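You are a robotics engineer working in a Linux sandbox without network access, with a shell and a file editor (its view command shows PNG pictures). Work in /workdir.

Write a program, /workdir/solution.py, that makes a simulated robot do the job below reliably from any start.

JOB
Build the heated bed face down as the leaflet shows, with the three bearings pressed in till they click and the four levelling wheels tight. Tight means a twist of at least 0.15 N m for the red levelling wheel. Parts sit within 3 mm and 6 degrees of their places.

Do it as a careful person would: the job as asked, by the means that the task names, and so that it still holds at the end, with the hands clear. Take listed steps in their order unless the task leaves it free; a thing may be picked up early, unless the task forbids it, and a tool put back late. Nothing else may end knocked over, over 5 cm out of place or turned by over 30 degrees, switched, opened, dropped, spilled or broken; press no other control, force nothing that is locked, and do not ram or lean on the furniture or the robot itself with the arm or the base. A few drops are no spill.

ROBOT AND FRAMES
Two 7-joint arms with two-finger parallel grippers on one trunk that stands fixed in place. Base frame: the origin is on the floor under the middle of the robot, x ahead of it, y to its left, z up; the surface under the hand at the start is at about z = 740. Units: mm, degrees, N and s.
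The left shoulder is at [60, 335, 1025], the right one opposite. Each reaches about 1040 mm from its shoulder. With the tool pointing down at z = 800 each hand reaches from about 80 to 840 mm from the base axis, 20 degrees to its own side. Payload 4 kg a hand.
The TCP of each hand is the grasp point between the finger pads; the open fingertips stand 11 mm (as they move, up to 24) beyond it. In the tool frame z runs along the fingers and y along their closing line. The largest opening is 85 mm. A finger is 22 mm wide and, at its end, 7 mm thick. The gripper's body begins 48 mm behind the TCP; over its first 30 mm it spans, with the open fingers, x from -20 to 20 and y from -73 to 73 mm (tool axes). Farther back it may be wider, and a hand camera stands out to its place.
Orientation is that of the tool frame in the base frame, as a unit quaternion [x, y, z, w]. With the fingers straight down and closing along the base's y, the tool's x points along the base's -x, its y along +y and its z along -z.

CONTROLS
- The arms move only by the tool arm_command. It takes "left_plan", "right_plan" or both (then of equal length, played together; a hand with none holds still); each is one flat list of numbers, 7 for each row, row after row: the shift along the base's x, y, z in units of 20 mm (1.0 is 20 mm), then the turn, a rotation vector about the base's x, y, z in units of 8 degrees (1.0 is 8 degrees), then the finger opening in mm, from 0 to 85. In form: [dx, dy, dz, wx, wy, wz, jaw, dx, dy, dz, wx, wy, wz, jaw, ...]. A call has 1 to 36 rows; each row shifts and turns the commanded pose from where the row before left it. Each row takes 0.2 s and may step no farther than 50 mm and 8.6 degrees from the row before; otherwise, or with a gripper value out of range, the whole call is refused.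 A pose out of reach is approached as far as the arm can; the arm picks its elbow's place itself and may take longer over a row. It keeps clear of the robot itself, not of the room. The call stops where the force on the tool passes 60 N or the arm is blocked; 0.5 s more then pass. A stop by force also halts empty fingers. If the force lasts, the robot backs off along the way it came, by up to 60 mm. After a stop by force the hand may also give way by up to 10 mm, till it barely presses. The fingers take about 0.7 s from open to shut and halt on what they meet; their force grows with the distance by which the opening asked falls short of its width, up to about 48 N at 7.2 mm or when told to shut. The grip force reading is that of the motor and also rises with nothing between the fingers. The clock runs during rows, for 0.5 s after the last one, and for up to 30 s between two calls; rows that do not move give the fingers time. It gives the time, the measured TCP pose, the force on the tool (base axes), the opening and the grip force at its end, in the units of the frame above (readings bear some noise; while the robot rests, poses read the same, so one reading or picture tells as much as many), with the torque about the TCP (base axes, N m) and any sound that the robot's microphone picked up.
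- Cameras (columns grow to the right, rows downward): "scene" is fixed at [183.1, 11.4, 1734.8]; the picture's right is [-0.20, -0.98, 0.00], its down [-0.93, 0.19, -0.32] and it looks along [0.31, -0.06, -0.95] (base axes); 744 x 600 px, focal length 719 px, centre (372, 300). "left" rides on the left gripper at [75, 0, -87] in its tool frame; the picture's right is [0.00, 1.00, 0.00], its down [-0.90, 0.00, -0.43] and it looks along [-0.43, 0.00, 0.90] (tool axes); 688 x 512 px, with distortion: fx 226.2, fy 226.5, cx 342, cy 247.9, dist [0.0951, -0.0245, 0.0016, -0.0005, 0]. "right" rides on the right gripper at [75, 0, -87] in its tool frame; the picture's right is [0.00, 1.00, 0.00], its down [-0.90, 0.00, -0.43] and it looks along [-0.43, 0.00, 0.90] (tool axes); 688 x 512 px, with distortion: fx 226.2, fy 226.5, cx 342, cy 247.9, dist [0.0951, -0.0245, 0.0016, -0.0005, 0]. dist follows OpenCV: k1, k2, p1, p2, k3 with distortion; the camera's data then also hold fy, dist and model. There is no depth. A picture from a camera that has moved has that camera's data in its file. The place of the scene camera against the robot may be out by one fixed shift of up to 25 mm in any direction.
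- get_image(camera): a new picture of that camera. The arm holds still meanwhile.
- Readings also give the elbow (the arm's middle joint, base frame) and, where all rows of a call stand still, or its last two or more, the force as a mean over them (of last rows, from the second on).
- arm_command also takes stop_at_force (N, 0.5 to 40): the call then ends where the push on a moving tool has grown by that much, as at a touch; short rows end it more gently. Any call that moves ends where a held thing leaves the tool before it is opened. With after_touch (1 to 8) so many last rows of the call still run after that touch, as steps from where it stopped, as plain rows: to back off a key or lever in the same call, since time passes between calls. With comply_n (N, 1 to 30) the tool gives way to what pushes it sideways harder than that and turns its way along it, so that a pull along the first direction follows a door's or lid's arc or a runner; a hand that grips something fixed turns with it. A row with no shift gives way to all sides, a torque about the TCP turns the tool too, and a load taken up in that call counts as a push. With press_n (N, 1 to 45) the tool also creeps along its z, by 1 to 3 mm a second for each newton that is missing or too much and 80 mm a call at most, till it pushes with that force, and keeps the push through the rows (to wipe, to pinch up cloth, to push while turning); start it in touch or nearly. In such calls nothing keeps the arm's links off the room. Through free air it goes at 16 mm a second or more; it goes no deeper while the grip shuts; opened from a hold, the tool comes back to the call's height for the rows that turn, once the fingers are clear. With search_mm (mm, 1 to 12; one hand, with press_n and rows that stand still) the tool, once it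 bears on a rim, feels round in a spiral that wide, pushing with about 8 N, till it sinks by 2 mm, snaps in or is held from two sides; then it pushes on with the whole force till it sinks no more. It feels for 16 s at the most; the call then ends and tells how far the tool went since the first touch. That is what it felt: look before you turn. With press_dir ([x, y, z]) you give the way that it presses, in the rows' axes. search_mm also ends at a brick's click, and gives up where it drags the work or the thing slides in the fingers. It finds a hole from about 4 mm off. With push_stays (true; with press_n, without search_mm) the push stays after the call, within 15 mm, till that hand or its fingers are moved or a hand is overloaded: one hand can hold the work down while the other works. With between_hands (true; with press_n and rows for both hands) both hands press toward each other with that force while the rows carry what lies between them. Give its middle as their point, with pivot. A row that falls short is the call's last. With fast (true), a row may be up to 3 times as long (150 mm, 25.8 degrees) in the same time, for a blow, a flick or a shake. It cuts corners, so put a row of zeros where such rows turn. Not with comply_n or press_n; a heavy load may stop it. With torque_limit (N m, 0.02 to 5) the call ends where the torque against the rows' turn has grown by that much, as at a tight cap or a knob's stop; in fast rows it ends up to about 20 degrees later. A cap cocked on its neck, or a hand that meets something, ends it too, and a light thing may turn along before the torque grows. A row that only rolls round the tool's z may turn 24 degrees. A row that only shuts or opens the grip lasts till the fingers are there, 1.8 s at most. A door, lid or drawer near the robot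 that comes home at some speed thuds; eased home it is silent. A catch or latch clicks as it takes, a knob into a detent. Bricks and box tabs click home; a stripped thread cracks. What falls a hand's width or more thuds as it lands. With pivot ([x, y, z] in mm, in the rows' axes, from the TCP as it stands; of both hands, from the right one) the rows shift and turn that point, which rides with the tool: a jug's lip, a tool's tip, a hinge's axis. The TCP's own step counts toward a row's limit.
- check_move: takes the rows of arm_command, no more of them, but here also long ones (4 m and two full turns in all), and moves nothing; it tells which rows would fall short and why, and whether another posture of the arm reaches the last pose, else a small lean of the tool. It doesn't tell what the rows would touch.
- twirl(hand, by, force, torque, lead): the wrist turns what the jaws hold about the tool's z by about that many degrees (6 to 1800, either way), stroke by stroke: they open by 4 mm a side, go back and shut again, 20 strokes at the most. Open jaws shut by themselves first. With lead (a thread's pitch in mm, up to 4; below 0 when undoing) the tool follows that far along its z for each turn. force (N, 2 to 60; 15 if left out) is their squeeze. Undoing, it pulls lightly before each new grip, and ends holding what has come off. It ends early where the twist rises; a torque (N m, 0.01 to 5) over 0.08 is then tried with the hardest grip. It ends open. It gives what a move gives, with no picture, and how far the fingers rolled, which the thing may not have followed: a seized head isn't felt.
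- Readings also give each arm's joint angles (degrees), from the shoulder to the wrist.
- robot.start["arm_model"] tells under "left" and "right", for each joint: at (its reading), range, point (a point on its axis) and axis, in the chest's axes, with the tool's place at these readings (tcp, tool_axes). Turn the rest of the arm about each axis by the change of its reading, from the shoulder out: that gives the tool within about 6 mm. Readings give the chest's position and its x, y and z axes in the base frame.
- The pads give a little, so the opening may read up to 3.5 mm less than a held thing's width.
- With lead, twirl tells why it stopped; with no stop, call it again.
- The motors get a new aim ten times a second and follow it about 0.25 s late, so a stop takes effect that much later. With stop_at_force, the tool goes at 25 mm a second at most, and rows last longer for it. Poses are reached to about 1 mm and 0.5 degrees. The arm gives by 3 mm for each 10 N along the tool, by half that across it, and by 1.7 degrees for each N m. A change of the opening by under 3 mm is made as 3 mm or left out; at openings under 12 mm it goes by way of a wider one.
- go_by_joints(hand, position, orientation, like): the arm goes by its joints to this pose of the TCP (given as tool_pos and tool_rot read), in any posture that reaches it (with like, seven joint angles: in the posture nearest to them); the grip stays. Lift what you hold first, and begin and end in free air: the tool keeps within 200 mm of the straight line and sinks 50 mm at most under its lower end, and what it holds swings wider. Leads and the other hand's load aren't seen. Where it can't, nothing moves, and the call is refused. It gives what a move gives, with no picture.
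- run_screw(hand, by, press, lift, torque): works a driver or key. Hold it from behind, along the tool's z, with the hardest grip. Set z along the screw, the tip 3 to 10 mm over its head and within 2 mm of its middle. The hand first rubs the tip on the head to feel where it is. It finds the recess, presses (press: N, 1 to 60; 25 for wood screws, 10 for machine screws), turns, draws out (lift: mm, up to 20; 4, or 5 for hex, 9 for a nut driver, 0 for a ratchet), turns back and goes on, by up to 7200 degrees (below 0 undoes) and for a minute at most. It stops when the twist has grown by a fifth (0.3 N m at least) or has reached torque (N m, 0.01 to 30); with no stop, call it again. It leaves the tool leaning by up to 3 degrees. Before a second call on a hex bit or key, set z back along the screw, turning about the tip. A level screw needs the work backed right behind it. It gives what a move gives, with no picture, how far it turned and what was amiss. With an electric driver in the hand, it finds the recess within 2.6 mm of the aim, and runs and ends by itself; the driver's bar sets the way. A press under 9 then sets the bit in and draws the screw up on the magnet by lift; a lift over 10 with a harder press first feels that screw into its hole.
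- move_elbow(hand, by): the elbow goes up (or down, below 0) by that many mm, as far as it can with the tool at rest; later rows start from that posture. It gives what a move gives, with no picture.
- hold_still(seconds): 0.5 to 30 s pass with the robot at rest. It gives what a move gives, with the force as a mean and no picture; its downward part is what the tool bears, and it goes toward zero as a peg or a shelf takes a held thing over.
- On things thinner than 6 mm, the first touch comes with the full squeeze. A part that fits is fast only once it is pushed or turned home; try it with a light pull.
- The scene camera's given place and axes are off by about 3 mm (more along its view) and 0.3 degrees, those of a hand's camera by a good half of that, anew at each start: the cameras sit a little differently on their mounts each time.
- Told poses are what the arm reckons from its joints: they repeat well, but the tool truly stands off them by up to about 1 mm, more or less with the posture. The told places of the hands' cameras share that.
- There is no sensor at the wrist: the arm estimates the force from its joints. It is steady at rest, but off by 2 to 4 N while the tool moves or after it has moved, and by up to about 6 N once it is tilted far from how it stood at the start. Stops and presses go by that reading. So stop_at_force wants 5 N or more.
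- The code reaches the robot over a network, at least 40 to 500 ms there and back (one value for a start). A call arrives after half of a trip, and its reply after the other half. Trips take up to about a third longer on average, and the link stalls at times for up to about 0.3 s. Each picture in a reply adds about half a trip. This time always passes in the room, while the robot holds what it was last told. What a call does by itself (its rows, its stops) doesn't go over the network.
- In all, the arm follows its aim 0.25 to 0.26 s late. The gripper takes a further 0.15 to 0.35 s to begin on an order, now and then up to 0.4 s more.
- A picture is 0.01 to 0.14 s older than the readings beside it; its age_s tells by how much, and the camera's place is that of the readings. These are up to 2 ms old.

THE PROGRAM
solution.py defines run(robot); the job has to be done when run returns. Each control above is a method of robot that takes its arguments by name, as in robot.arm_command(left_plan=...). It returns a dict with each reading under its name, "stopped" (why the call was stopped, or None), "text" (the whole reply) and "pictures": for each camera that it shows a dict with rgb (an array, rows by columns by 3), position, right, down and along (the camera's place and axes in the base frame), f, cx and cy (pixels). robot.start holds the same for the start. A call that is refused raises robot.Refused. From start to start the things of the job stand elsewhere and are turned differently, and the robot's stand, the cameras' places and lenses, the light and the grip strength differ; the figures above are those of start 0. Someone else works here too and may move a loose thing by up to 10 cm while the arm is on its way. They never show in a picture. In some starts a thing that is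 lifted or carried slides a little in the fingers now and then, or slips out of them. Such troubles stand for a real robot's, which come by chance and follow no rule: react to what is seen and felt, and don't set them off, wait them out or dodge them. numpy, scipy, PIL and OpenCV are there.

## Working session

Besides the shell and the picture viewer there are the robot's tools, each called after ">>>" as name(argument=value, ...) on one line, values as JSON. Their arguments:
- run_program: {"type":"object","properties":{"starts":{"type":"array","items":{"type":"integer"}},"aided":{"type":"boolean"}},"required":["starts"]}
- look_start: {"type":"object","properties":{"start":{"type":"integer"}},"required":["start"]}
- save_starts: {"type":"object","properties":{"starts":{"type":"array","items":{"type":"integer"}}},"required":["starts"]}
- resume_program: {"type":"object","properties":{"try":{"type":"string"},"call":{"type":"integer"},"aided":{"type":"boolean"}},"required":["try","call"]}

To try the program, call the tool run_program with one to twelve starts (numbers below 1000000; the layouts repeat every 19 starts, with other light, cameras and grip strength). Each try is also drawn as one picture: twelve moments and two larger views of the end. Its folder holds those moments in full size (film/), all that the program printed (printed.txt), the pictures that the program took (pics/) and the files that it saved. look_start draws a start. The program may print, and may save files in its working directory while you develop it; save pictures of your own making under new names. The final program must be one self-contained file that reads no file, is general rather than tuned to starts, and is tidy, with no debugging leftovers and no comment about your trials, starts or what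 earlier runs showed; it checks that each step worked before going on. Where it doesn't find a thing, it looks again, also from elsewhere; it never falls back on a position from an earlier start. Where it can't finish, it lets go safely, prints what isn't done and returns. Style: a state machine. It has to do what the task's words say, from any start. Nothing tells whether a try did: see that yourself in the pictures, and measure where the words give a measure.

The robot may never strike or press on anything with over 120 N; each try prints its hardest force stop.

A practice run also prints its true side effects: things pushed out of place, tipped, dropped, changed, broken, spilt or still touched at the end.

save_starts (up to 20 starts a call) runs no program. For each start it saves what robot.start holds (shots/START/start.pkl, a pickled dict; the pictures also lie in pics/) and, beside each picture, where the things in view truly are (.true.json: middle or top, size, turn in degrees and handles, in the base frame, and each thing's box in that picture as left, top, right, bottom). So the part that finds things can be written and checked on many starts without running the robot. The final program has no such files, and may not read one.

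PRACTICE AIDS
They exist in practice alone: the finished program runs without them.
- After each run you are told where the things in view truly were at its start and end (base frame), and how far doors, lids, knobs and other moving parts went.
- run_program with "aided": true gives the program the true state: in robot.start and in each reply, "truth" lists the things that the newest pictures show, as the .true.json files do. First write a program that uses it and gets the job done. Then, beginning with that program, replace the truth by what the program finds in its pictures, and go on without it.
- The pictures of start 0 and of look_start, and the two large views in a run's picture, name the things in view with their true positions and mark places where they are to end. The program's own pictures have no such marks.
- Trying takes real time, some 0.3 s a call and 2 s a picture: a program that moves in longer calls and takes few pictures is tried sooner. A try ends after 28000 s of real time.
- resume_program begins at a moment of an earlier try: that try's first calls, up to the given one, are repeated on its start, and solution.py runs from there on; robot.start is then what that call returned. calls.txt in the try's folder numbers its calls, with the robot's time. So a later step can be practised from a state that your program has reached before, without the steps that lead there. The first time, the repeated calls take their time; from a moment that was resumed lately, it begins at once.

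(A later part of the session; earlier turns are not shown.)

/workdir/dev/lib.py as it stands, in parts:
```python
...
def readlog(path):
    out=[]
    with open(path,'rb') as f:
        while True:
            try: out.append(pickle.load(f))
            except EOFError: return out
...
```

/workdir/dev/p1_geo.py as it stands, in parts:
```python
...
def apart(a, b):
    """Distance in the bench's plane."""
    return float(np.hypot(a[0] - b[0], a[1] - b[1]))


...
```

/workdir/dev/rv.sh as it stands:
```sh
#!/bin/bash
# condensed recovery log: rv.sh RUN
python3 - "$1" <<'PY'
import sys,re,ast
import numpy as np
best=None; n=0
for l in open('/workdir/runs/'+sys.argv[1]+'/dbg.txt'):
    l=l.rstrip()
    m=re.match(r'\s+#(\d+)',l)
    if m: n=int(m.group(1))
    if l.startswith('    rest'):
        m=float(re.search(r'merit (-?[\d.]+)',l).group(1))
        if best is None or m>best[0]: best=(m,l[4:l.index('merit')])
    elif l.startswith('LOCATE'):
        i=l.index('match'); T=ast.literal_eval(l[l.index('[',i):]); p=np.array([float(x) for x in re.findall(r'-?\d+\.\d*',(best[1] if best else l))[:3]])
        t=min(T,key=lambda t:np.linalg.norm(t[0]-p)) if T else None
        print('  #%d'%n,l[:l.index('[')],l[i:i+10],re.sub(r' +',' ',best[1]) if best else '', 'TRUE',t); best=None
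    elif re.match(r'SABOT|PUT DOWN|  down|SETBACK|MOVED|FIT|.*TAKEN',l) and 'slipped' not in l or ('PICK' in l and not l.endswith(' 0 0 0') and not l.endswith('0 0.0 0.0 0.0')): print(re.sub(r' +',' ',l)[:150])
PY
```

```bash
cd /workdir/dev; grep -o "heard[^/]*" ../runs/021_start0/dbg.txt | sort | uniq -c; bash rv.sh 021_start0 | grep -A30 "SABOTAGE.*wheel" | cut -c1-170 | head -30; python3 - <<'E'
from lib import *
L=readlog('/workdir/runs/021_start0/log.pkl'); last=None
for i in range(640,860):
    T=[t for t in L[i][2].get('truth') or [] if 'wheel' in t['name'] and apart(t['centre'],(489,-44))<25]
    if T and L[i][0]=='get_image' and (s:=(T[0]['centre'],T[0]['yaw'],T[0]['tilt']))!=last: print(i,s); last=s
L=readlog('/workdir/runs/021_start18/log.pkl')
for i in (635,637,638,639):
    n,k,d=L[i]; print(i,n,np.reshape(k.get('left_plan',[]),(-1,7)).sum(0),d.get('left_tool_pos'),d.get('left_joint angles'),d.get('stopped'),d['text'].split('\n')[-1][:200])
E
```

```text
      3 heard: snap
SABOTAGE mid levelling wheel 1 8
  #443 LOCATE levelling wheel 110  match 0.58 rest 0 [ 453.19 -141.24 749.64] yaw -9 [ 1.49 -7.93] sup 0.74  TRUE ([453.0, -140.0, 747.0], 52.0, 0)
  #451 LOCATE levelling wheel 0  match 0.56 rest 0 [ 452.42 -140.45 747.61] yaw -0 [-0.24 1.36] sup 0.69  TRUE ([453.0, -140.0, 747.0], 52.0, 0)
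FIT levelling wheel [-62. -62. 27.] left
FIT levelling wheel [ 62. -62. 27.] left
SABOTAGE mid levelling wheel 2 4
  #489 LOCATE levelling wheel 110  match 0.42 rest 0 [437.58 -81.68 744.41] yaw -5 [ 3.55 -4.6 ] sup 0.74  TRUE None
  #497 LOCATE levelling wheel 0  match 0.31 rest 0 [437.21 -81.41 743.97] yaw -4 [2.19 3.82] sup 0.60  TRUE None
FIT levelling wheel [ 62. -62. 27.] left
FIT levelling wheel [-62. 62. 27.] right
SABOTAGE mid levelling wheel 8 18
  #548 LOCATE levelling wheel 110  match 0.36 rest 0 [ 556.79 -116.94 752.74] yaw 7 [ 12.44 -17.93] sup 0.52  TRUE ([556.0, -119.0, 756.0], 117.0, 39)
  #556 LOCATE levelling wheel 0  match 0.43 rest 0 [ 555.7 -115.95 756.42] yaw -30 [ 8.97 -37.7 ] sup 0.60  TRUE ([556.0, -119.0, 756.0], 117.0, 39)
PUT DOWN levelling wheel [ 529.6 -159.59 766.19] -141.8653534227531 [ 0.15 -0.04 0. ]
 down [-0.48 0.17 1.46] [10.7, 46.6, -14.3, 94.9, 15.7, 40.5, 5.3]
FIT levelling wheel [-62. 62. 27.] right
SABOTAGE rise levelling wheel 0 3
  #603 LOCATE levelling wheel 110  match 0.66 rest 0 [ 685.21 -405.48 748.78] yaw 4 [-1.05 10.32] sup 0.72  TRUE ([683.0, -407.0, 747.0], 4.0, 0)
  #611 LOCATE levelling wheel 0  match 0.59 rest 0 [ 684.97 -405.25 748.37] yaw -5 [-0.27 4.31] sup 0.64  TRUE ([683.0, -407.0, 747.0], 4.0, 0)
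FIT levelling wheel [62. 62. 27.] right
SETBACK the wheel does not come tight
SETBACK the wheel does not come tight
SETBACK the wheel does not come tight
SETBACK the wheel does not come tight
SETBACK the wheel does not come tight
SETBACK the wheel does not come tight
SETBACK the wheel does not come tight
SETBACK the wheel does not come tight
SETBACK the wheel does not come tight
SETBACK the wheel does not come tight
640 ([483.0, -46.0, 772.0], -67.0, 180)
680 ([484.0, -44.0, 773.0], -68.0, 180)
785 ([488.0, -44.0, 773.0], -70.0, 180)
635 arm_command [ 0.  0. -0.  0.  0.  0. 16.] [545.2, 47.5, 810.2] [33.8, 47.1, 6.4, 80.4, -5.6, 52.2, -14.4] None chest axes: [[1.0, 0.0, 0.0], [0.0, 1.0, 0.0], [0.0, 0.0, 1.0]]
637 arm_command [ 0.02  0.02 -0.51  0.02  0.07  0.01 32.  ] [547.5, 46.9, 810.2] [33.6, 47.6, 6.3, 79.4, -5.6, 53.1, -14.3] None chest axes: [[1.0, 0.0, 0.0003], [0.0, 1.0, 0.0], [-0.0003, 0.0, 1.0]]
638 arm_command [ 0.    0.    0.59  0.    0.    0.   16.  ] [545.5, 48.1, 811.5] [33.5, 47.4, 6.2, 79.6, -5.6, 53.3, -14.2] None chest axes: [[1.0, 0.0, 0.0], [0.0, 1.0, 0.0], [0.0, 0.0, 1.0]]
639 arm_command [ 0.    0.    0.52  0.    0.    0.   16.  ] [545.2, 47.9, 822.2] [33.6, 46.5, 6.3, 79.1, -5.5, 54.7, -14.4] None chest axes: [[1.0, 0.0, 0.0], [0.0, 1.0, 0.0], [0.0, 0.0, 1.0]]
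```

```bash
cd /workdir/dev; ls; wc -l p*.py; cat mk.sh; cat p0_head.py p1_geo.py p2_parts.py
```

```text
ed.py
inhand.py
lay.py
lib.py
mk.sh
old
p0_head.py
p1_geo.py
p2_parts.py
p3_see.py
p4_arm.py
p5_bench.py
p6_plan.py
p7_hands.py
p8_job.py
rv.sh
slides.py
slides2.py
t10.py
t11.py
t12.py
t13.py
t14.py
t15.py
t16.py
t17.py
t18.py
t2.py
t3.py
t4.py
t5.py
t6.py
t7.py
t8.py
t9.py
top.py
tr.py
x1.py
x_log.py
x_sab.py
x_sab2.py
    12 p0_head.py
   143 p1_geo.py
   137 p2_parts.py
   502 p3_see.py
   133 p4_arm.py
   238 p5_bench.py
   179 p6_plan.py
   516 p7_hands.py
   227 p8_job.py
  2087 total
#!/bin/bash
# mk.sh [extra files]: debug build.  mk.sh final: clean build.
cd /workdir/dev
if [ "$1" = final ]; then cat p[0-9]_*.py | grep -v 'dbg(' > ../solution.py
else cat p[0-9]_*.py x_log.py "$@" > ../solution.py; fi
python3 -m py_compile ../solution.py; python3 -m pyflakes ../solution.py 2>/dev/null; date
"""Builds the heated bed of the leaflet: cork pads, cable bracket, spacers, carriage, bearings, wheels.

Lengths are in mm, angles in degrees, places in the robot's base frame.
"""
import functools
import itertools

import cv2
import numpy as np
from scipy import fft, ndimage
from scipy.optimize import least_squares
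from scipy.spatial.transform import Rotation


# ---------------------------------------------------------------- geometry

UP = np.array([0.0, 0.0, 1.0])
TOOL_DOWN = np.diag([-1.0, 1.0, -1.0])
CAMERA_AT = np.array([75.0, 0.0, -87.7])
CAMERA_AXES = Rotation.from_euler("y", 25.5, degrees=True).as_matrix()[[1, 0, 2]] * [[1], [-1], [1]]


def turn(vector):
    return Rotation.from_rotvec(np.array(vector, float), degrees=True).as_matrix()


def turn_vector(matrix):
    return Rotation.from_matrix(matrix).as_rotvec(degrees=True)


def spin(yaw):
    return turn([0.0, 0.0, yaw])


def heading(yaw):
    return np.array([np.cos(np.radians(yaw)), np.sin(np.radians(yaw)), 0.0])


def bearing_of(vector):
    return float(np.degrees(np.arctan2(vector[1], vector[0])))


def wrap(angle, period=360.0):
    return (angle + period / 2) % period - period / 2


def unit(vectors):
    return vectors / np.maximum(np.linalg.norm(vectors, axis=-1, keepdims=True), 1e-9)


def apart(a, b):
    """Distance in the bench's plane."""
    return float(np.hypot(a[0] - b[0], a[1] - b[1]))


def at_height(point, z):
    return np.array([point[0], point[1], z], float)


def lean_of(axis):
    """The turn about a level axis that takes the upright to this one."""
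    return unit(np.cross(UP, axis)) * np.degrees(np.arccos(np.clip(axis[2], -1, 1)))


class Pose:
    """A place and an orientation; calling it carries points from its own frame into the outer one."""

    def __init__(self, p, R=None):
        self.p = np.array(p, float)
        self.R = np.eye(3) if R is None else R

    def __call__(self, points):
        return np.asarray(points, float) @ self.R.T + self.p

    def __mul__(self, other):
        return Pose(self(other.p), self.R @ other.R)

    def inverse(self):
        return Pose(-self.p @ self.R, self.R.T)

    def moved(self, shift=(0, 0, 0), by=(0, 0, 0)):
        return Pose(self.p + shift, turn(by) @ self.R)

    @property
    def yaw(self):
        return bearing_of(self.R[:, 0])

    @property
    def lean(self):
        return lean_of(self.R[:, 2])

    def levelled(self, z):
        return Pose(at_height(self.p, z), spin(self.yaw))


def box(x0, x1, y0, y1, z0, z1):
    return np.array(list(itertools.product((x0, x1), (y0, y1), (z0, z1))), float)


def circle(radius, z, x=0.0, y=0.0, n=36):
    a = np.arange(n) * 2 * np.pi / n
    return np.c_[x + radius * np.cos(a), y + radius * np.sin(a), np.full(n, float(z))]


def cylinder(radius, z0, z1, x=0.0, y=0.0, n=36):
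    return np.vstack([circle(radius, z0, x, y, n), circle(radius, z1, x, y, n)])


def stroke(a, b, step=2.5):
    """Edge samples (place, direction) from a to b; seen from above, the brighter side is on the left."""
    a, b = np.array(a, float), np.array(b, float)
    n = max(2, int(np.linalg.norm(b - a) / step))
    return np.c_[a + np.outer((np.arange(n) + 0.5) / n, b - a), np.tile(unit(b - a), (n, 1))]


def frame_edges(x0, x1, y0, y1, z, inset=2.0, sides="SENW"):
    """Edge samples of a rectangle that is brighter inside."""
    lines = {"S": ((x0 + inset, y0, z), (x1 - inset, y0, z)), "E": ((x1, y0 + inset, z), (x1, y1 - inset, z)),
             "N": ((x1 - inset, y1, z), (x0 + inset, y1, z)), "W": ((x0, y1 - inset, z), (x0, y0 + inset, z))}
    return np.vstack([stroke(*lines[side]) for side in sides])


def ring_edges(radius, z, x=0.0, y=0.0, n=24):
    """Edge samples of a circle that is brighter inside."""
    points = circle(radius, z, x, y, n)
    return np.c_[points, np.cross(UP, unit(points - [x, y, z]))]


def darker(edges):
    return edges * [1, 1, 1, -1, -1, -1]


def finger_reach(opening):
    """How far the fingertips stand beyond the TCP: they swing forward on their links as they shut."""
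    return float(np.sqrt(57.5 ** 2 - (opening / 2 - 5.6) ** 2)) - 33.6


def gripper_solids(opening):
    """Convex pieces of the gripper in the tool frame."""
    tip, half = finger_reach(opening), opening / 2
    solids = [box(-18, 18, -38, 38, -80, -50)]
    for side in (1, -1):
        pad = box(-11, 11, half, half + 7, tip - 38, tip)
        back = np.vstack([box(-8, 8, half + 6, half + 13, tip - 7, tip - 7), box(-8, 8, half + 6, half + 15, tip - 38, tip - 38)])
        heel = np.vstack([box(-14, 14, half + 3, half + 26, tip - 36, tip - 36), box(-19, 19, half - 2, half + 32, tip - 52, tip - 44)])
        links = np.vstack([box(-19, 19, half - 2, half + 32, tip - 52, tip - 44), box(-19, 19, 3, 72, -80, -75)])
        solids += [piece * [1, side, 1] for piece in (pad, back, heel, links)]
    return solids


@functools.lru_cache(maxsize=None)
def gripper_points(opening):
    """Points all over the gripper and its camera, in the tool frame."""
    solids = gripper_solids(opening) + [box(20, 100, -25, 25, -125, -68)]
    return np.vstack([a + np.outer([0, 0.25, 0.5, 0.75, 1], b - a) for solid in solids for a, b in itertools.combinations(solid, 2)])


# ---------------------------------------------------------------- the parts

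class Grip:
    """Where a part is taken: its width there, the fingertips' place, and the tool's yaws in the part's frame."""

    def __init__(self, width, tip, turns=(90, -90), spare=14.0):
        self.width, self.tip, self.turns, self.opening = width, np.array(tip, float), turns, width + spare


class Shape:
    """A kind of part, in its own frame, with the origin at its underside.

    solids: its convex pieces of one colour; others: the rest of it; marks: edges between light and dark on
    its upper faces; period: the turn after which it looks the same; rough: how ragged its outline is; gaps:
    how many pixels may lie between its patches of colour; clue: a light and a dark spot that tell its ends apart.
    rests are the shapes that it has when it lies on one side or another, its upright self first.
    """

    def __init__(self, name, count, colour, solids, grip=None, marks=None, others=(), period=360.0, rough=0.0, gaps=1,
                 clue=None):
        self.name, self.count, self.colour, self.solids, self.grip = name, count, colour, solids, grip
        self.marks = np.zeros((0, 6)) if marks is None else marks
        self.bodies = solids + list(others)
        self.period, self.rough, self.gaps, self.clue = period, rough, gaps, clue
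        self.low, self.high = np.vstack(solids).min(0), np.vstack(solids).max(0)
        self.height = self.high[2]
        self.radius = float(np.linalg.norm(np.vstack(self.bodies)[:, :2], axis=1).max())
        self.upright, self.rests = self, [self]

    def may_tip(self, angle, width, turns, period):
        """Adds a rest in which the part has tipped over about its y axis; it is then gripped along that axis."""
        solids = [solid @ turn([0, angle, 0]).T for solid in self.solids]
        low, high = np.vstack(solids).min(0), np.vstack(solids).max(0)
        solids = [solid - at_height((low + high) / 2, low[2]) for solid in solids]
        self.rests.append(Shape(self.name, 0, self.colour, solids, Grip(width, (0, 0, 2), turns), period=period))
        self.rests[-1].upright = self

    @property
    def tipped(self):
        return self.upright is not self

    def middle(self, pose):
        return pose((self.low + self.high) / 2)

    def turns(self):
        """The turns about its upright axis that leave it as it was."""
        return np.arange(0, 360, self.period or 15.0)


BENCH = 740.0
BENCH_AREA = np.array([[315.0, -540.0], [920.0, 540.0]])
PLATE_TOP = 3.0
SCREW_TOP = 38.0
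SCREWS = [np.array([x, y, 0.0]) for x, y in ((-62, 62), (62, 62), (62, -62), (-62, -62))]
HOLDERS = [np.array([x, y, 0.0]) for x, y in ((-23, 26), (23, 26), (0, -26))]


def on_bench(point):
    return bool(np.all((point[:2] > BENCH_AREA[0]) & (point[:2] < BENCH_AREA[1])))


def plate_marks():
    marks = [darker(frame_edges(-72.8, 72.8, -72.8, 72.8, 3.1, inset=5))]
    marks += [frame_edges(x - 1.05, x + 1.05, -34, 34, 5.6, sides="EW") for x in (-53.5, -6.5, 6.5, 53.5)]
    marks += [frame_edges(x - 14, x + 14, y - 1.05, y + 1.05, 5.6, sides="NS") for x in (-30, 30) for y in (-50.5, 50.5)]
    return np.vstack(marks)


def carriage_solids():
    solids = [box(-14, 14, -6, 6, 3, 22)]
    for x, y, _ in HOLDERS:
        solids += [box(x - 15, x + 15, y - 10.5, y + 10.5, 3, 8), box(x - 11, x + 11, y - 10.5, y + 10.5, 3, 16)]
    return solids


def carriage_marks():
    eye = ring_edges(9.8, 3, 62, 62, 28)
    corner = np.vstack([stroke((42, 1, 3), (42, 26, 3)), stroke((43, 28.7, 3), (61.3, 51, 3)), eye[eye[:, 0] + eye[:, 1] > 116],
                        stroke((51.2, 60.7, 3), (29, 41, 3)), darker(ring_edges(3.3, 3, 62, 62, 16))])
    half = np.vstack([corner, darker(corner * [-1, 1, 1, -1, 1, 1])])
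    return np.vstack([half, half * [-1, -1, 1, -1, -1, 1]])


def carriage_frame():
    arms = [np.vstack([cylinder(9.8, 0, 3, x, y, 12), cylinder(9.5, 0, 3, x * 0.55, y * 0.52, 12)]) for x, y, _ in SCREWS]
    return [box(-42, 42, -41, 41, 0, 3)] + arms


ALL_ROUND = tuple(range(0, 360, 15))
PLATE = Shape("plate", 1, None, [box(-75, 75, -75, 75, 0, PLATE_TOP)], marks=plate_marks(),
              others=[cylinder(2.5, 0, SCREW_TOP, x, y, 8) for x, y, _ in SCREWS], clue=[(-66, 37, 3), (66, -37, 3)])
PAD = Shape("cork pad", 2, "cork", [box(-21, 21, -48, 48, 0, 10)], Grip(42, (0, 0, 3.5)), period=180.0, gaps=2)
BRACKET = Shape("cable bracket", 1, "blue",
                [box(-10, 10, -10, 14, 3, 7), box(-10, 10, 14, 42, 0, 7), box(-10, -6, 14, 42, 0, 17), box(6, 10, 14, 42, 0, 17)],
                Grip(20, (0, 26, 5)), darker(ring_edges(2.9, 7, n=16)), clue=[(0, 8, 7), (0, 0, 7)])
LONG_SPACER = Shape("long spacer", 3, "orange", [cylinder(7.9, 0, 18)], Grip(16, (0, 0, 6), ALL_ROUND),
                    darker(ring_edges(3.1, 18)), period=0.0)
SHORT_SPACER = Shape("short spacer", 1, "grey", [cylinder(7.9, 0, 14)], Grip(16, (0, 0, 4), ALL_ROUND),
                     darker(ring_edges(3.1, 14)), period=0.0)
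CARRIAGE = Shape("carriage", 1, "green", carriage_solids(), Grip(28, (0, 0, 6)), carriage_marks(), carriage_frame(), gaps=12)
WHEEL = Shape("levelling wheel", 4, "red", [cylinder(20.5, 3, 15, n=60), cylinder(7, 0, 15)], Grip(42, (0, 0, 4), ALL_ROUND),
              darker(ring_edges(2.9, 15, n=16)), period=0.0, rough=0.7)
BEARING = Shape("bearing", 3, "pale", [cylinder(7.5, -12, 12, n=24)[:, [2, 0, 1]] + 7.5 * UP], Grip(24, (0, 0, 5.7), spare=10),
                period=180.0)
TRAY = Shape("bearing tray", 1, "pale", [box(-73, 73, -20, 20, 0, 9)], marks=frame_edges(-73, 73, -20, 20, 9), period=180.0)

LONG_SPACER.may_tip(90, 16, (0, 180), 180.0)
SHORT_SPACER.may_tip(90, 16, (0, 180), 180.0)
BRACKET.may_tip(-90, 52, (0,), 360.0)
BRACKET.may_tip(90, 52, (180,), 360.0)
BRACKET.may_tip(180, 52, (0, 180), 360.0)

LOOSE_SHAPES = (TRAY, CARRIAGE, PAD, BRACKET, LONG_SPACER, SHORT_SPACER, WHEEL)
TRAY_POCKETS = [Pose([x, 0, 4.5]) for x in (-50, 0, 50)]
WHEEL_SEATED = 24.0


class Seat:
    """Where a part belongs on the plate, and how far above that it first meets what it goes on or into."""

    def __init__(self, shape, place, rise):
        self.shape, self.place, self.rise = shape, Pose(place), rise


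def on_screw(shape, screw, z, underside=0.0):
    return Seat(shape, screw + z * UP, SCREW_TOP - z - underside)


PAD_SEATS = [Seat(PAD, (x, 0, PLATE_TOP), 2.6) for x in (-30, 30)]
BRACKET_SEAT = on_screw(BRACKET, SCREWS[0], 0.0, underside=3.0)
SPACER_SEATS = [on_screw(LONG_SPACER, screw, PLATE_TOP) for screw in SCREWS[1:]] + [on_screw(SHORT_SPACER, SCREWS[0], 7.0)]
CARRIAGE_SEAT = Seat(CARRIAGE, (0, 0, 21.0), SCREW_TOP - 21.0)
BEARING_SEATS = [Seat(BEARING, holder + 27.0 * UP, 7.0) for holder in HOLDERS]
WHEEL_SEATS = [on_screw(WHEEL, screw, WHEEL_SEATED + 3.0) for screw in SCREWS]
SEATS = PAD_SEATS + [BRACKET_SEAT] + SPACER_SEATS + [CARRIAGE_SEAT] + BEARING_SEATS + WHEEL_SEATS
```

```bash
cd /workdir/dev; cat p3_see.py
```

```text
# ---------------------------------------------------------------- pictures

MAT_CHROMA = np.array([-0.19, -0.08])
# Hue, its tolerance, and the least and greatest saturation, in the plane of log(red/green), log(blue/green).
COLOURS = {"red": (-4, 20, 0.65, 9), "orange": (-42, 19, 0.58, 9), "cork": (-54, 22, 0.24, 0.85),
           "blue": (122, 28, 0.33, 9), "green": (-146, 22, 0.38, 9), "grey": (118, 48, 0.035, 0.36),
           "mat": (-157, 38, 0.08, 0.45), "wood": (-55, 45, 0.035, 0.26)}


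def chroma_of(rgb):
    logs = np.log(rgb + 6.0)
    return logs[..., [0, 2]] - logs[..., 1:2]


def white_balance(rgb):
    """Channel gains that give the cutting mat its known colour."""
    patch = cv2.blur(rgb[20:rgb.shape[0] // 2].astype(np.float32), (5, 5)).reshape(-1, 3)
    chroma = chroma_of(patch[(patch[:, 1] > 60) & (patch[:, 1] < 245)])
    mat = chroma[(np.abs(chroma - [-0.3, -0.11]) < [0.2, 0.22]).all(1)]
    if len(mat) < 2000:
        return np.ones(3)
    red, blue = np.exp(MAT_CHROMA - np.median(mat, 0))
    return np.array([red, 1.0, blue])


def ramp(values, start, end):
    return np.clip((values - start) / (end - start), 0, 1)


def filled(point_sets, shape):
    """Mask of the convex hulls of sets of points (column, row)."""
    mask = np.zeros(shape, np.uint8)
    for points in point_sets:
        cv2.fillConvexPoly(mask, np.round(cv2.convexHull(points.astype(np.float32)) * 8).astype(np.int32), 1, shift=3)
    return mask > 0


def grown(mask, by):
    return cv2.dilate(mask.view(np.uint8), cv2.getStructuringElement(cv2.MORPH_ELLIPSE, (2 * by + 1, 2 * by + 1))) > 0


def shrunk(mask, by):
    return ~grown(~mask, by)


def centroid(mask):
    return np.array([columns.mean(), rows.mean()]) if len(rows) else np.zeros(2)


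class View:
    """A picture of a hand camera, with the pose of the tool and the corrected pose of the camera."""

    def __init__(self, picture, opening, mount, gains):
        self.opening = opening
        self.focal = np.array([picture["f"], picture.get("fy", picture["f"])], float)
        self.centre = np.array([picture["cx"], picture["cy"]], float)
        self.dist = np.array(picture.get("dist", np.zeros(5)), float)
        self.rgb = cv2.GaussianBlur(picture["rgb"].astype(np.float32) * np.float32(gains), (0, 0), 0.6)
        self.size = self.rgb.shape[1::-1]
        axes = np.array([picture["right"], picture["down"], picture["along"]], float)
        R = Rotation.from_matrix(axes.T @ CAMERA_AXES).as_matrix()
        self.tool = Pose(np.asarray(picture["position"], float) - R @ CAMERA_AT, R)
        self.set_mount(mount)
        self.hidden = self.cover([self.tool(s) for s in gripper_solids(opening)], 1)
        self.layers = {}

    def set_mount(self, mount):
        self.camera = self.tool * Pose(CAMERA_AT + mount[:3], turn(mount[3:]) @ CAMERA_AXES.T)

    def project(self, points):
        local = (np.asarray(points, float) - self.camera.p) @ self.camera.R
        flat = local[..., :2] / np.maximum(local[..., 2:], 1.0)
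        length = np.maximum(np.linalg.norm(flat, axis=-1, keepdims=True), 1.9)
        return self.centre + self.focal * self.distort(flat * 1.9 / length) * np.minimum(length / 1.9, 5.0)

    def distort(self, flat):
        k1, k2, p1, p2, k3 = self.dist
        x, y = flat[..., 0], flat[..., 1]
        r2 = x * x + y * y
        scale = 1 + r2 * (k1 + r2 * (k2 + r2 * k3))
        return np.stack([x * scale + 2 * p1 * x * y + p2 * (r2 + 2 * x * x),
                         y * scale + p1 * (r2 + 2 * y * y) + 2 * p2 * x * y], -1)

    def ground(self, pixels, z):
        """The points at height z that the pixels show."""
        target = (np.asarray(pixels, float) - self.centre) / self.focal
        flat = target
        for _ in range(12):
            flat = flat + 0.8 * (target - self.distort(flat))
        rays = np.concatenate([flat, np.ones_like(flat[..., :1])], -1) @ self.camera.R.T
        return self.camera.p + rays * (z - self.camera.p[2]) / np.minimum(rays[..., 2:], -1e-3)

    def inside(self, pixels, margin=3):
        return np.all((pixels >= margin) & (pixels <= np.array(self.size) - 1 - margin), axis=-1)

    def cover(self, solids, grow=0):
        """Mask of the pixels that the convex solids fill."""
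        return grown(filled([self.project(solid) for solid in solids], self.size[::-1]), grow)

    @staticmethod
    def sample(layer, pixels):
        pixels = pixels.astype(np.float32)
        grid = pixels if pixels.ndim == 3 else pixels[None]
        if grid.size == 0:
            return np.zeros(pixels.shape[:-1] + layer.shape[2:], np.float32)
        values = cv2.remap(layer, grid[..., 0], grid[..., 1], cv2.INTER_LINEAR, borderMode=cv2.BORDER_REPLICATE)
        return values if pixels.ndim == 3 else values[0]

    def open_to(self, pixels, hidden=None):
        hidden = self.hidden if hidden is None else self.hidden | hidden
        return self.inside(pixels) & (self.sample(hidden.view(np.uint8), pixels) == 0)

    def layer(self, name):
        """Brightness, or how much each pixel has the named colour (0 to 1)."""
        if name not in self.layers:
            if name == "light":
                self.layers[name] = self.rgb.mean(2)
            elif name == "chroma":
                a, b = np.moveaxis(chroma_of(cv2.GaussianBlur(self.rgb, (0, 0), 0.6)), -1, 0)
                self.layers[name] = np.degrees(np.arctan2(b, a)), np.hypot(a, b)
            elif name == "pale":
                self.layers[name] = (1 - self.layer("mat")) * ramp(self.layer("chroma")[1], 0.24, 0.14)
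            else:
                hue, saturation = self.layer("chroma")
                wanted, tolerance, least, most = COLOURS[name]
                self.layers[name] = (ramp(np.abs(wrap(hue - wanted)), 1.25 * tolerance, 0.75 * tolerance)
                                     * ramp(saturation, 0.75 * least, 1.25 * least)
                                     * ramp(saturation, 1.15 * most, 0.85 * most)).astype(np.float32)
        return self.layers[name]

    def single_out(self, colour, dark, bright):
        """Where the ground is colourless too, keeps of a colour only the patches of another tone."""
        def filtered(layer, operation, width):
            size = int(width * self.focal[0] / (self.camera.p[2] - BENCH)) | 1
            return cv2.morphologyEx(layer, operation, cv2.getStructuringElement(cv2.MORPH_ELLIPSE, (size, size)))

        light = cv2.GaussianBlur(self.layer("light"), (0, 0), 1.0) + 5
        on_bright = ramp(light / filtered(light, cv2.MORPH_CLOSE, 30), 0.86, 0.76)
        on_dark = ramp(light / np.median(np.append(light[dark & ~bright & (self.layer("pale") > 0.5)], 60)), 1.15, 1.4)
        layer = np.float32(self.layer(colour) * np.select([bright, dark], [on_bright, on_dark], 1.0))
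        self.layers[colour] = filtered(filtered(layer, cv2.MORPH_OPEN, 3), cv2.MORPH_CLOSE, 7)


def carried(pose, edges):
    return np.c_[pose(edges[:, :3]), edges[:, 3:] @ pose.R.T]


def find_edges(view, edges, reach, colour=None, hidden=None):
    """Looks across each edge sample for its step in the picture: to the brighter side, or into the colour.

    Gives which samples are in sight, which were found, and for all their pixels and normals.
    """
    pixels = view.project(edges[:, :3])
    if len(edges) == 0:
        return np.zeros(0, bool), np.zeros(0, bool), pixels, pixels
    along = unit(view.project(edges[:, :3] + 0.3 * edges[:, 3:]) - pixels)
    normals = np.c_[along[:, 1], -along[:, 0]]
    steps = np.arange(-reach - 1, reach + 1.01, 0.5)
    across = pixels[:, None] + steps[:, None] * normals[:, None]
    half = 0.6 * normals[:, None]
    change = view.sample(view.rgb, across + half) - view.sample(view.rgb, across - half)
    if colour is None:
        slopes, weights = change.mean(2), 1.0
    else:
        layer = view.layer(colour)
        slopes = np.linalg.norm(change, axis=2) / 1.5
        weights = ramp(view.sample(layer, across + 3 * half) - view.sample(layer, across - 3 * half), 0.15, 0.8)[:, 1:-1]
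    slopes = ndimage.convolve1d(slopes, [0.25, 0.5, 0.25], axis=1, mode="nearest")
    peaks = (slopes[:, 1:-1] >= slopes[:, :-2]) & (slopes[:, 1:-1] > slopes[:, 2:])
    merit = np.where(peaks, slopes[:, 1:-1], 0) * weights * np.exp(-0.5 * (steps[1:-1] / reach) ** 2)
    best, rows = merit.argmax(1) + 1, np.arange(len(edges))
    before, peak, after = slopes[rows, best - 1], slopes[rows, best], slopes[rows, best + 1]
    offsets = steps[best] + np.clip(0.25 * (before - after) / np.minimum(before - 2 * peak + after, -1e-6), -0.5, 0.5)
    seen = view.open_to(pixels + normals, hidden) & view.open_to(pixels - normals, hidden)
    return seen, seen & (merit.max(1, initial=0) > 2.5), pixels + offsets[:, None] * normals, normals


def outline(view, shape, pose):
    """Edge samples, in the part's frame, along its outline as this view shows it."""
    if not shape.colour:
        return np.zeros((0, 6))
    corners = [view.project(pose(solid)) for solid in shape.solids]
    hulls = [cv2.convexHull(c.astype(np.float32), clockwise=True, returnPoints=False)[:, 0] for c in corners]
    samples = []
    for k, (solid, pixels, hull) in enumerate(zip(shape.solids, corners, hulls)):
        ring = np.r_[hull, hull[:1]]
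        run = np.r_[0, np.cumsum(np.linalg.norm(np.diff(pixels[ring], axis=0), axis=1))]
        marks = np.arange(0.5, run[-1], max(1.5, run[-1] / 160))
        side = np.searchsorted(run, marks) - 1
        part = ((marks - run[side]) / (run[side + 1] - run[side]))[:, None]
        a, b = solid[ring[side]], solid[ring[side + 1]]
        edges = np.c_[a + (b - a) * part, unit(b - a)]
        spots = view.project(pose(edges[:, :3]))
        along = unit(pixels[ring[side + 1]] - pixels[ring[side]])
        beyond = spots + np.c_[-along[:, 1], along[:, 0]]
        keep = np.ones(len(edges), bool)
        for j, (other, other_hull) in enumerate(zip(corners, hulls)):
            if j != k:
                polygon = other[other_hull]
                sides, offsets = np.roll(polygon, -1, 0) - polygon, beyond[:, None] - polygon
                keep &= (sides[:, 0] * offsets[..., 1] - sides[:, 1] * offsets[..., 0] > 0).any(1)
        samples.append(edges[keep])
    return np.vstack(samples)


class Sighting:
    """A part's pose as fitted to a picture; support is the share of its visible edges that agree with it."""

    def __init__(self, view, pose, support, count, spread):
        self.pose, self.support, self.count, self.spread = pose, support, count, spread
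        self.distance = float(np.linalg.norm(pose.p - view.camera.p))
        self.merit = support


ON_BENCH = (20, 20, 0.01, 0.01, 0.01, 30)


def fit_to_all(views, masks, shape, pose, freedom, reaches, frame=None):
    """Fits a part's edges to the pictures. freedom tells how far it may shift and turn along the frame's axes.

    Blur makes bright things look a little larger, so each kind of edge may also swell as a whole.
    """
    axes = np.eye(3) if frame is None else frame
    centre = pose([0, 0, shape.height / 2])
    stiffness = np.diag(1 / np.r_[freedom, 0.4, 0.4] ** 2)
    if shape.period == 0 and frame is None:
        stiffness[5, 5] = 1e4

    def posed(x):
        R = turn(axes @ x[3:6])
        return Pose(centre + axes @ x[:3] + R @ (pose.p - centre), R @ pose.R)

    def misses(x):
        now = posed(x)
        return np.concatenate([((view.project(now(points)) - pixels) * normals).sum(1) + x[kind]
                               for view, kind, points, pixels, normals in pairs])

    slack = shape.rough * views[0].focal[0] / np.linalg.norm(centre - views[0].camera.p)
    x, normal, in_sight = np.zeros(8), stiffness, 0
    for reach in reaches:
        now, pairs, in_sight = posed(x), [], 0
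        for view, hidden in zip(views, masks):
            for kind, edges, colour in ((6, shape.marks, None), (7, outline(view, shape, now), shape.colour)):
                seen, found, pixels, normals = find_edges(view, carried(now, edges), reach + slack, colour, hidden)
                pairs.append((view, kind, edges[found, :3], pixels[found], normals[found]))
                in_sight += int(seen.sum())
        for scale in (reach / 2, reach / 3, reach / 4):
            miss = misses(x)
            slope = np.stack([(misses(x + 0.02 * step) - miss) / 0.02 for step in np.eye(8)], 1)
            weighted = slope.T / (1 + (miss / (scale + 2 * slack)) ** 2) / 0.8 ** 2
            normal = weighted @ slope + stiffness
            x = x - np.linalg.solve(normal, weighted @ miss + stiffness @ x)
    count = int((np.abs(misses(x)) < 0.8 + slack).sum())
    return Sighting(views[0], posed(x), count / max(in_sight, 1), count, np.sqrt(np.diag(np.linalg.inv(normal))))


def fit(view, shape, pose, freedom=ON_BENCH, reaches=(5, 3, 2, 1.5), hidden=None, frame=None):
    return fit_to_all([view], [hidden], shape, pose, freedom, reaches, frame)


def colour_match(view, shape, pose, hidden):
    """How well the part's colour fills its outline and stops there (0 to 1), and how much of it is in sight."""
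    corners = [view.project(pose(solid)) for solid in shape.solids]
    low = np.floor(np.vstack(corners).min(0)).astype(int) - 8
    size = np.ceil(np.vstack(corners).max(0)).astype(int) + 8 - low
    if size.max() > 600:
        return 0.0, 0.0
    pixels = np.stack(np.meshgrid(np.arange(size[0]), np.arange(size[1])), -1) + low
    colour, seen = view.sample(view.layer(shape.colour), pixels), view.open_to(pixels, hidden)
    body = filled([c - low for c in corners], size[::-1])
    core, halo = shrunk(body, 1) & seen, grown(body, 5) & ~grown(body, 2) & seen
    if core.sum() < 10 or halo.sum() < 10:
        return 0.0, 0.0
    return float(colour[core].mean() - colour[halo].mean()), float(seen[body].mean())


def guess_by_colour(view, shape, rests, hidden):
    """Poses that explain the blobs of the part's colour; rests are the ways that it may lie, at the origin."""
    blobs = (view.layer(shape.colour) > 0.5) & ~view.hidden & ~hidden
    count, labels, boxes, centres = cv2.connectedComponentsWithStats(shrunk(grown(blobs, shape.gaps), shape.gaps).view(np.uint8))
    guesses = []
    for k in range(1, count):
        if boxes[k, 4] < 25 or not on_bench(view.ground(centres[k], BENCH + shape.height / 2)):
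            continue
        low = np.maximum(boxes[k, :2] - boxes[k, 2:4].max() // 2, 0)
        high = boxes[k, :2] + boxes[k, 2:4] + boxes[k, 2:4].max() // 2
        window = np.s_[low[1]:high[1], low[0]:high[0]]
        blob, free = (labels[window] == k) & blobs[window], ~view.hidden[window] & ~hidden[window]
        middle, trials = centroid(blob), []
        for rest in rests:
            inner = rest(np.vstack(shape.solids).mean(0))
            pose = rest.moved(view.ground(middle + low, inner[2]) - inner)
            body = filled([view.project(pose(solid)) - low for solid in shape.solids], blob.shape) & free
            if 0.3 < blob.sum() / max(body.sum(), 1) < 2.2:
                pose = pose.moved(view.ground(middle + low, inner[2]) - view.ground(centroid(body) + low, inner[2]))
                body = filled([view.project(pose(solid)) - low for solid in shape.solids], blob.shape) & free
                trials.append(((body & blob).sum() / (body | blob).sum(), pose))
        trials.sort(key=lambda trial: -trial[0])
        guesses += [pose for overlap, pose in trials[:4] if overlap > 0.4]
    return guesses


def guess_by_marks(view, shape, near, radius, yaws, hidden, z):
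    """The poses, with the origin at height z, at which the part's marks best match a top view of the bench."""
    step = 2.0
    n = fft.next_fast_len(int(2 * (radius + np.linalg.norm(shape.marks[:, :2], axis=1).max()) / step) + 4)
    x, y = np.meshgrid((np.arange(n) - n / 2) * step + near[0], (np.arange(n) - n / 2) * step + near[1])
    pixels = view.project(np.stack([x, y, np.full_like(x, z + shape.marks[:, 2].mean())], -1))
    down, across = np.gradient(cv2.GaussianBlur(np.log(view.sample(view.layer("light"), pixels) + 10), (0, 0), 0.7))
    slopes = (across + 1j * down) / np.sqrt(across ** 2 + down ** 2 + 0.05 ** 2) * view.open_to(pixels, hidden)
    spectrum, allowed = fft.fft2(slopes.astype(np.complex64)), np.maximum(abs(x - near[0]), abs(y - near[1])) <= radius
    trials = []
    for yaw in yaws:
        edges = carried(Pose([0, 0, 0], spin(yaw)), shape.marks)
        cells = np.round(edges[:, :2] / step).astype(int) % n
        kernel = np.zeros((n, n), np.complex64)
        np.add.at(kernel, (cells[:, 1], cells[:, 0]), -edges[:, 4] + 1j * edges[:, 3])
        scores = fft.ifft2(spectrum * fft.fft2(kernel).conj()).real * allowed
        best = scores.argmax()
        trials.append((scores.flat[best], Pose([x.flat[best], y.flat[best], z], spin(yaw))))
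    trials.sort(key=lambda trial: -trial[0])
    return [pose for _, pose in trials[:4]]


def share_in_sight(view, shape, pose, hidden=None):
    corners = pose(np.vstack(shape.solids))
    return float(view.open_to(view.project(np.vstack([corners, (corners + corners.mean(0)) / 2])), hidden).mean())


def judged(view, shape, guess, hidden, freedom=ON_BENCH):
    """Fits a guess, and weighs it by its edges, its colour and the spots that tell its ends apart."""
    sighting = fit(view, shape, guess, freedom, (6, 4, 2.5, 1.5), hidden)
    if shape.colour:
        match, shown = colour_match(view, shape, sighting.pose, hidden)
        sighting.merit *= ramp(match, 0.2, 0.7) * ramp(shown, 0.45, 0.8)
    else:
        sighting.merit *= ramp(sighting.count / len(shape.marks), 0.1, 0.4)
    if shape.clue:
        spots = view.project(sighting.pose(shape.clue))
        light, dark = view.sample(view.layer("light"), spots) + 5
        sighting.merit *= ramp(light / dark, 1.0, 1.4) if view.open_to(spots, hidden).all() else 0.6
    return sighting


def sits(view, shape, pose, hidden=None):
    """Whether the picture shows the part at that pose."""
    hidden = view.hidden if hidden is None else hidden
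    sighting = fit(view, shape, pose, (3, 3, 0.01, 0.01, 0.01, 5), (6, 4, 2.5, 1.5), hidden)
    skew = abs(wrap(sighting.pose.yaw - pose.yaw)) if shape.period else 0.0
    match, _ = colour_match(view, shape, sighting.pose, hidden)
    dbg('  check', (pose.inverse() * sighting.pose).p, 'skew %.1f sup %.2f match %.2f' % (skew, sighting.support, match))
    return apart(sighting.pose.p, pose.p) < 2.2 and (skew < 4 or shape is BRACKET) and sighting.support > 0.35 and match > 0.2


def search(view, shape, hidden, near, radius, rests=None):
    """Sightings of the shape within a radius of a place, the best first, one for each spot."""
    guesses = []
    if shape in (PLATE, CARRIAGE, TRAY):
        guesses += guess_by_marks(view, shape, near, min(radius, 400), np.arange(0, 180, 3.0), hidden, BENCH)
        guesses += [pose.moved(by=180 * UP) for pose in guesses if shape.period > 180]
    if shape.colour:
        rests = rests or [Pose([0, 0, BENCH], spin(yaw)) for yaw in np.arange(0, max(shape.period, 1), 7.5)]
        guesses += guess_by_colour(view, shape, rests, hidden)
    kept = []
    for sighting in sorted((judged(view, shape, guess, hidden) for guess in guesses if apart(guess.p, near) < 1.5 * radius),
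                           key=lambda sighting: -sighting.merit):
        if sighting.merit > 0.35 and all(apart(shape.middle(sighting.pose), shape.middle(other.pose)) > 14 for other in kept):
            kept.append(sighting)
    return kept


def vote(views, shape, near, radius, masks):
    """Poses of the shape that the views agree on, the surest first, each as the nearest camera saw it."""
    found = [search(view, shape, mask, near, radius) for view, mask in zip(views, masks)]
    ranked = []
    for sighting in sorted(itertools.chain(*found), key=lambda sighting: sighting.distance / sighting.merit):
        middle = shape.middle(sighting.pose)
        if all(apart(middle, shape.middle(pose)) > 22 for _, pose in ranked):
            score = 0.0
            for view, mask, others in zip(views, masks, found):
                merits = [other.merit for other in others if apart(middle, shape.middle(other.pose)) < 22]
                plain = share_in_sight(view, shape, sighting.pose, mask) > 0.95 and np.linalg.norm(middle - view.camera.p) < 450
                score += max(merits, default=-0.4 * plain)
            ranked.append((score, sighting.pose))
    return [pose for score, pose in sorted(ranked, key=lambda entry: -entry[0]) if score > 0.3]


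class Silhouettes:
    """One part's colour in several pictures, from which its pose in space can be told however it lies."""

    def __init__(self, shape, views, masks, floor):
        self.floor = floor
        self.shape, self.views, self.masks = shape, views, [mask | view.hidden for view, mask in zip(views, masks)]
        self.worths = [np.where(mask, 0, 2 * view.layer(shape.colour) - 1) for view, mask in zip(views, self.masks)]

    def spots(self, near, radius):
        """The middles of the places that show the colour from all sides."""
        steps = np.arange(-radius, radius + 1, 4.0)
        points = np.stack(np.meshgrid(near[0] + steps, near[1] + steps, np.arange(8, 50, 4.0)), -1)
        points[..., 2] += self.floor(points)
        sights, votes = 0.7, 0.0
        for view, mask in zip(self.views, self.masks):
            pixels = view.project(points.reshape(len(steps), -1, 3))
            seen, colour = view.open_to(pixels, mask), cv2.GaussianBlur(view.layer(self.shape.colour), (0, 0), 2.0)
            sights, votes = sights + seen, votes + seen * view.sample(colour, pixels)
        weights = ndimage.uniform_filter((votes / sights).reshape(points.shape[:3]), 3, mode="nearest") ** 4
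        points, weights = points[weights > 0.02], weights[weights > 0.02]
        spots = []
        while len(points) and len(spots) < 6:
            spot = points[np.argmax(weights * np.exp(-np.linalg.norm((points - near)[:, :2], axis=1) / radius))]
            for _ in range(4):
                close = np.linalg.norm((points - spot)[:, :2], axis=1) < self.shape.radius + 4
                spot = np.average(points[close], 0, weights[close])
            spots.append(spot)
            points, weights = points[~close], weights[~close]
        return spots

    def gain(self, rest, pose):
        """How many pixels of the colour the part would cover, less the others that it would."""
        total = 0.0
        for view, worth in zip(self.views, self.worths):
            corners = [view.project(pose(solid)) for solid in rest.solids]
            low = np.clip(np.vstack(corners).min(0).astype(int), 0, np.array(view.size) - 1)
            high = np.maximum(np.vstack(corners).max(0).astype(int), low) + 2
            window = worth[low[1]:high[1], low[0]:high[0]]
            total += window[filled([c - low for c in corners], window.shape)].sum()
        return total

    def sunk(self, rest, pose):
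        """How deep the part would lie in what bears it."""
        return max(self.floor(rest.middle(pose)) - pose(np.vstack(rest.solids))[:, 2].min(), 0)

    def guesses(self, rest, spot):
        """Poses of one rest near the spot that cover the colour well."""
        middle = np.vstack(rest.solids).mean(0)

        def posed(x):
            R = turn([x[3], x[4], 0]) @ spin(x[5])
            return Pose(x[:3] - R @ middle, R)

        def merit(x):
            pose = posed(x)
            gain = self.gain(rest, pose)
            return gain - abs(gain) * (0.004 * np.hypot(x[3], x[4]) + 0.05 * self.sunk(rest, pose))

        starts = [np.r_[spot, 0, 0, yaw] for yaw in np.arange(0, max(rest.period, 1), 15)]
        for x in sorted(starts, key=merit)[-3:]:
            best = merit(x)
            for size in [6] * 3 + [3] * 3 + [1.5] * 2:
                for move in np.vstack([np.eye(6), -np.eye(6)]) * size * [1, 1, 1, 3, 3, 3]:
                    best, x = max((best, x), (merit(x + move), x + move), key=lambda trial: trial[0])
            yield posed(x)

    def judge(self, rest, pose, freedom):
        """Fits a pose to the edges; gives how well edges and colour agree with the result (0 to 1), and that."""
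        support = 0.7
        # Steel mirrors its surroundings, so that its outline says little.
        if rest is not BEARING:
            sighting = fit_to_all(self.views, self.masks, rest, pose, freedom, (5, 3, 2, 1.5))
            pose, support = sighting.pose, sighting.support
        matches, shown = np.transpose([colour_match(view, rest, pose, mask) for view, mask in zip(self.views, self.masks)])
        merit = support * (matches @ shown) / max(shown.sum(), 2.0) * ramp(self.sunk(rest, pose), 7, 2.5)
        dbg('    rest', self.shape.rests.index(rest), rest.middle(pose), 'yaw %.0f' % pose.yaw, pose.lean[:2], 'sup %.2f merit %.2f' % (support, merit), matches)
        return merit * ramp(np.linalg.norm(pose.lean), 400, 0), rest, pose

    def finds(self, near, radius, homes):
        """The merit, rest and pose of each find within a radius of a place; its homes are likelier than other poses."""
        for spot in self.spots(near, radius):
            for rest in self.shape.rests:
                yield from (self.judge(rest, guess, (4, 4, 4, 6, 6, 10)) for guess in self.guesses(rest, spot))
        for home in homes:
            if apart(home.p, near) < radius:
                merit, rest, pose = self.judge(self.shape, home, (1, 1, 1, 0.01, 0.01, 10))
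                yield merit + min(merit, 0.1), rest, pose


def calibrate(views, plate):
    """Finds how the camera sits on its mount from several pictures of the bare plate; gives that and the plate's pose."""
    def plate_in(x, k):
        return Pose(plate.p + [x[6], x[7], 0] + x[10 + 3 * k:13 + 3 * k], spin(x[8]) @ plate.R)

    def misses(x, finds):
        errors = [x / spreads]
        for k, (view, (_, found, pixels, normals)) in enumerate(zip(views, finds)):
            view.set_mount(x[:6])
            offsets = view.project(plate_in(x, k)(PLATE.marks[found, :3])) - pixels[found]
            miss = (offsets * normals[found]).sum(1) + x[9]
            errors.append(miss / np.sqrt(1 + np.abs(miss) / 0.4) / 0.6)
        return np.concatenate(errors)

    spreads = np.r_[[1.7] * 3, [0.4] * 3, 10, 10, 10, 0.4, [0.25] * 3 * len(views)]
    x = np.zeros(len(spreads))
    for reach in (7, 4, 2.5, 1.5):
        for view in views:
            view.set_mount(x[:6])
        finds = [find_edges(view, carried(plate_in(x, k), PLATE.marks), reach) for k, view in enumerate(views)]
        x = least_squares(misses, x, args=(finds,), x_scale=spreads, max_nfev=12).x
    support = sum(found.sum() for _, found, _, _ in finds) / max(sum(seen.sum() for seen, _, _, _ in finds), 1)
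    return x[:6], Pose(plate.p + [x[6], x[7], 0], spin(x[8]) @ plate.R), support
```

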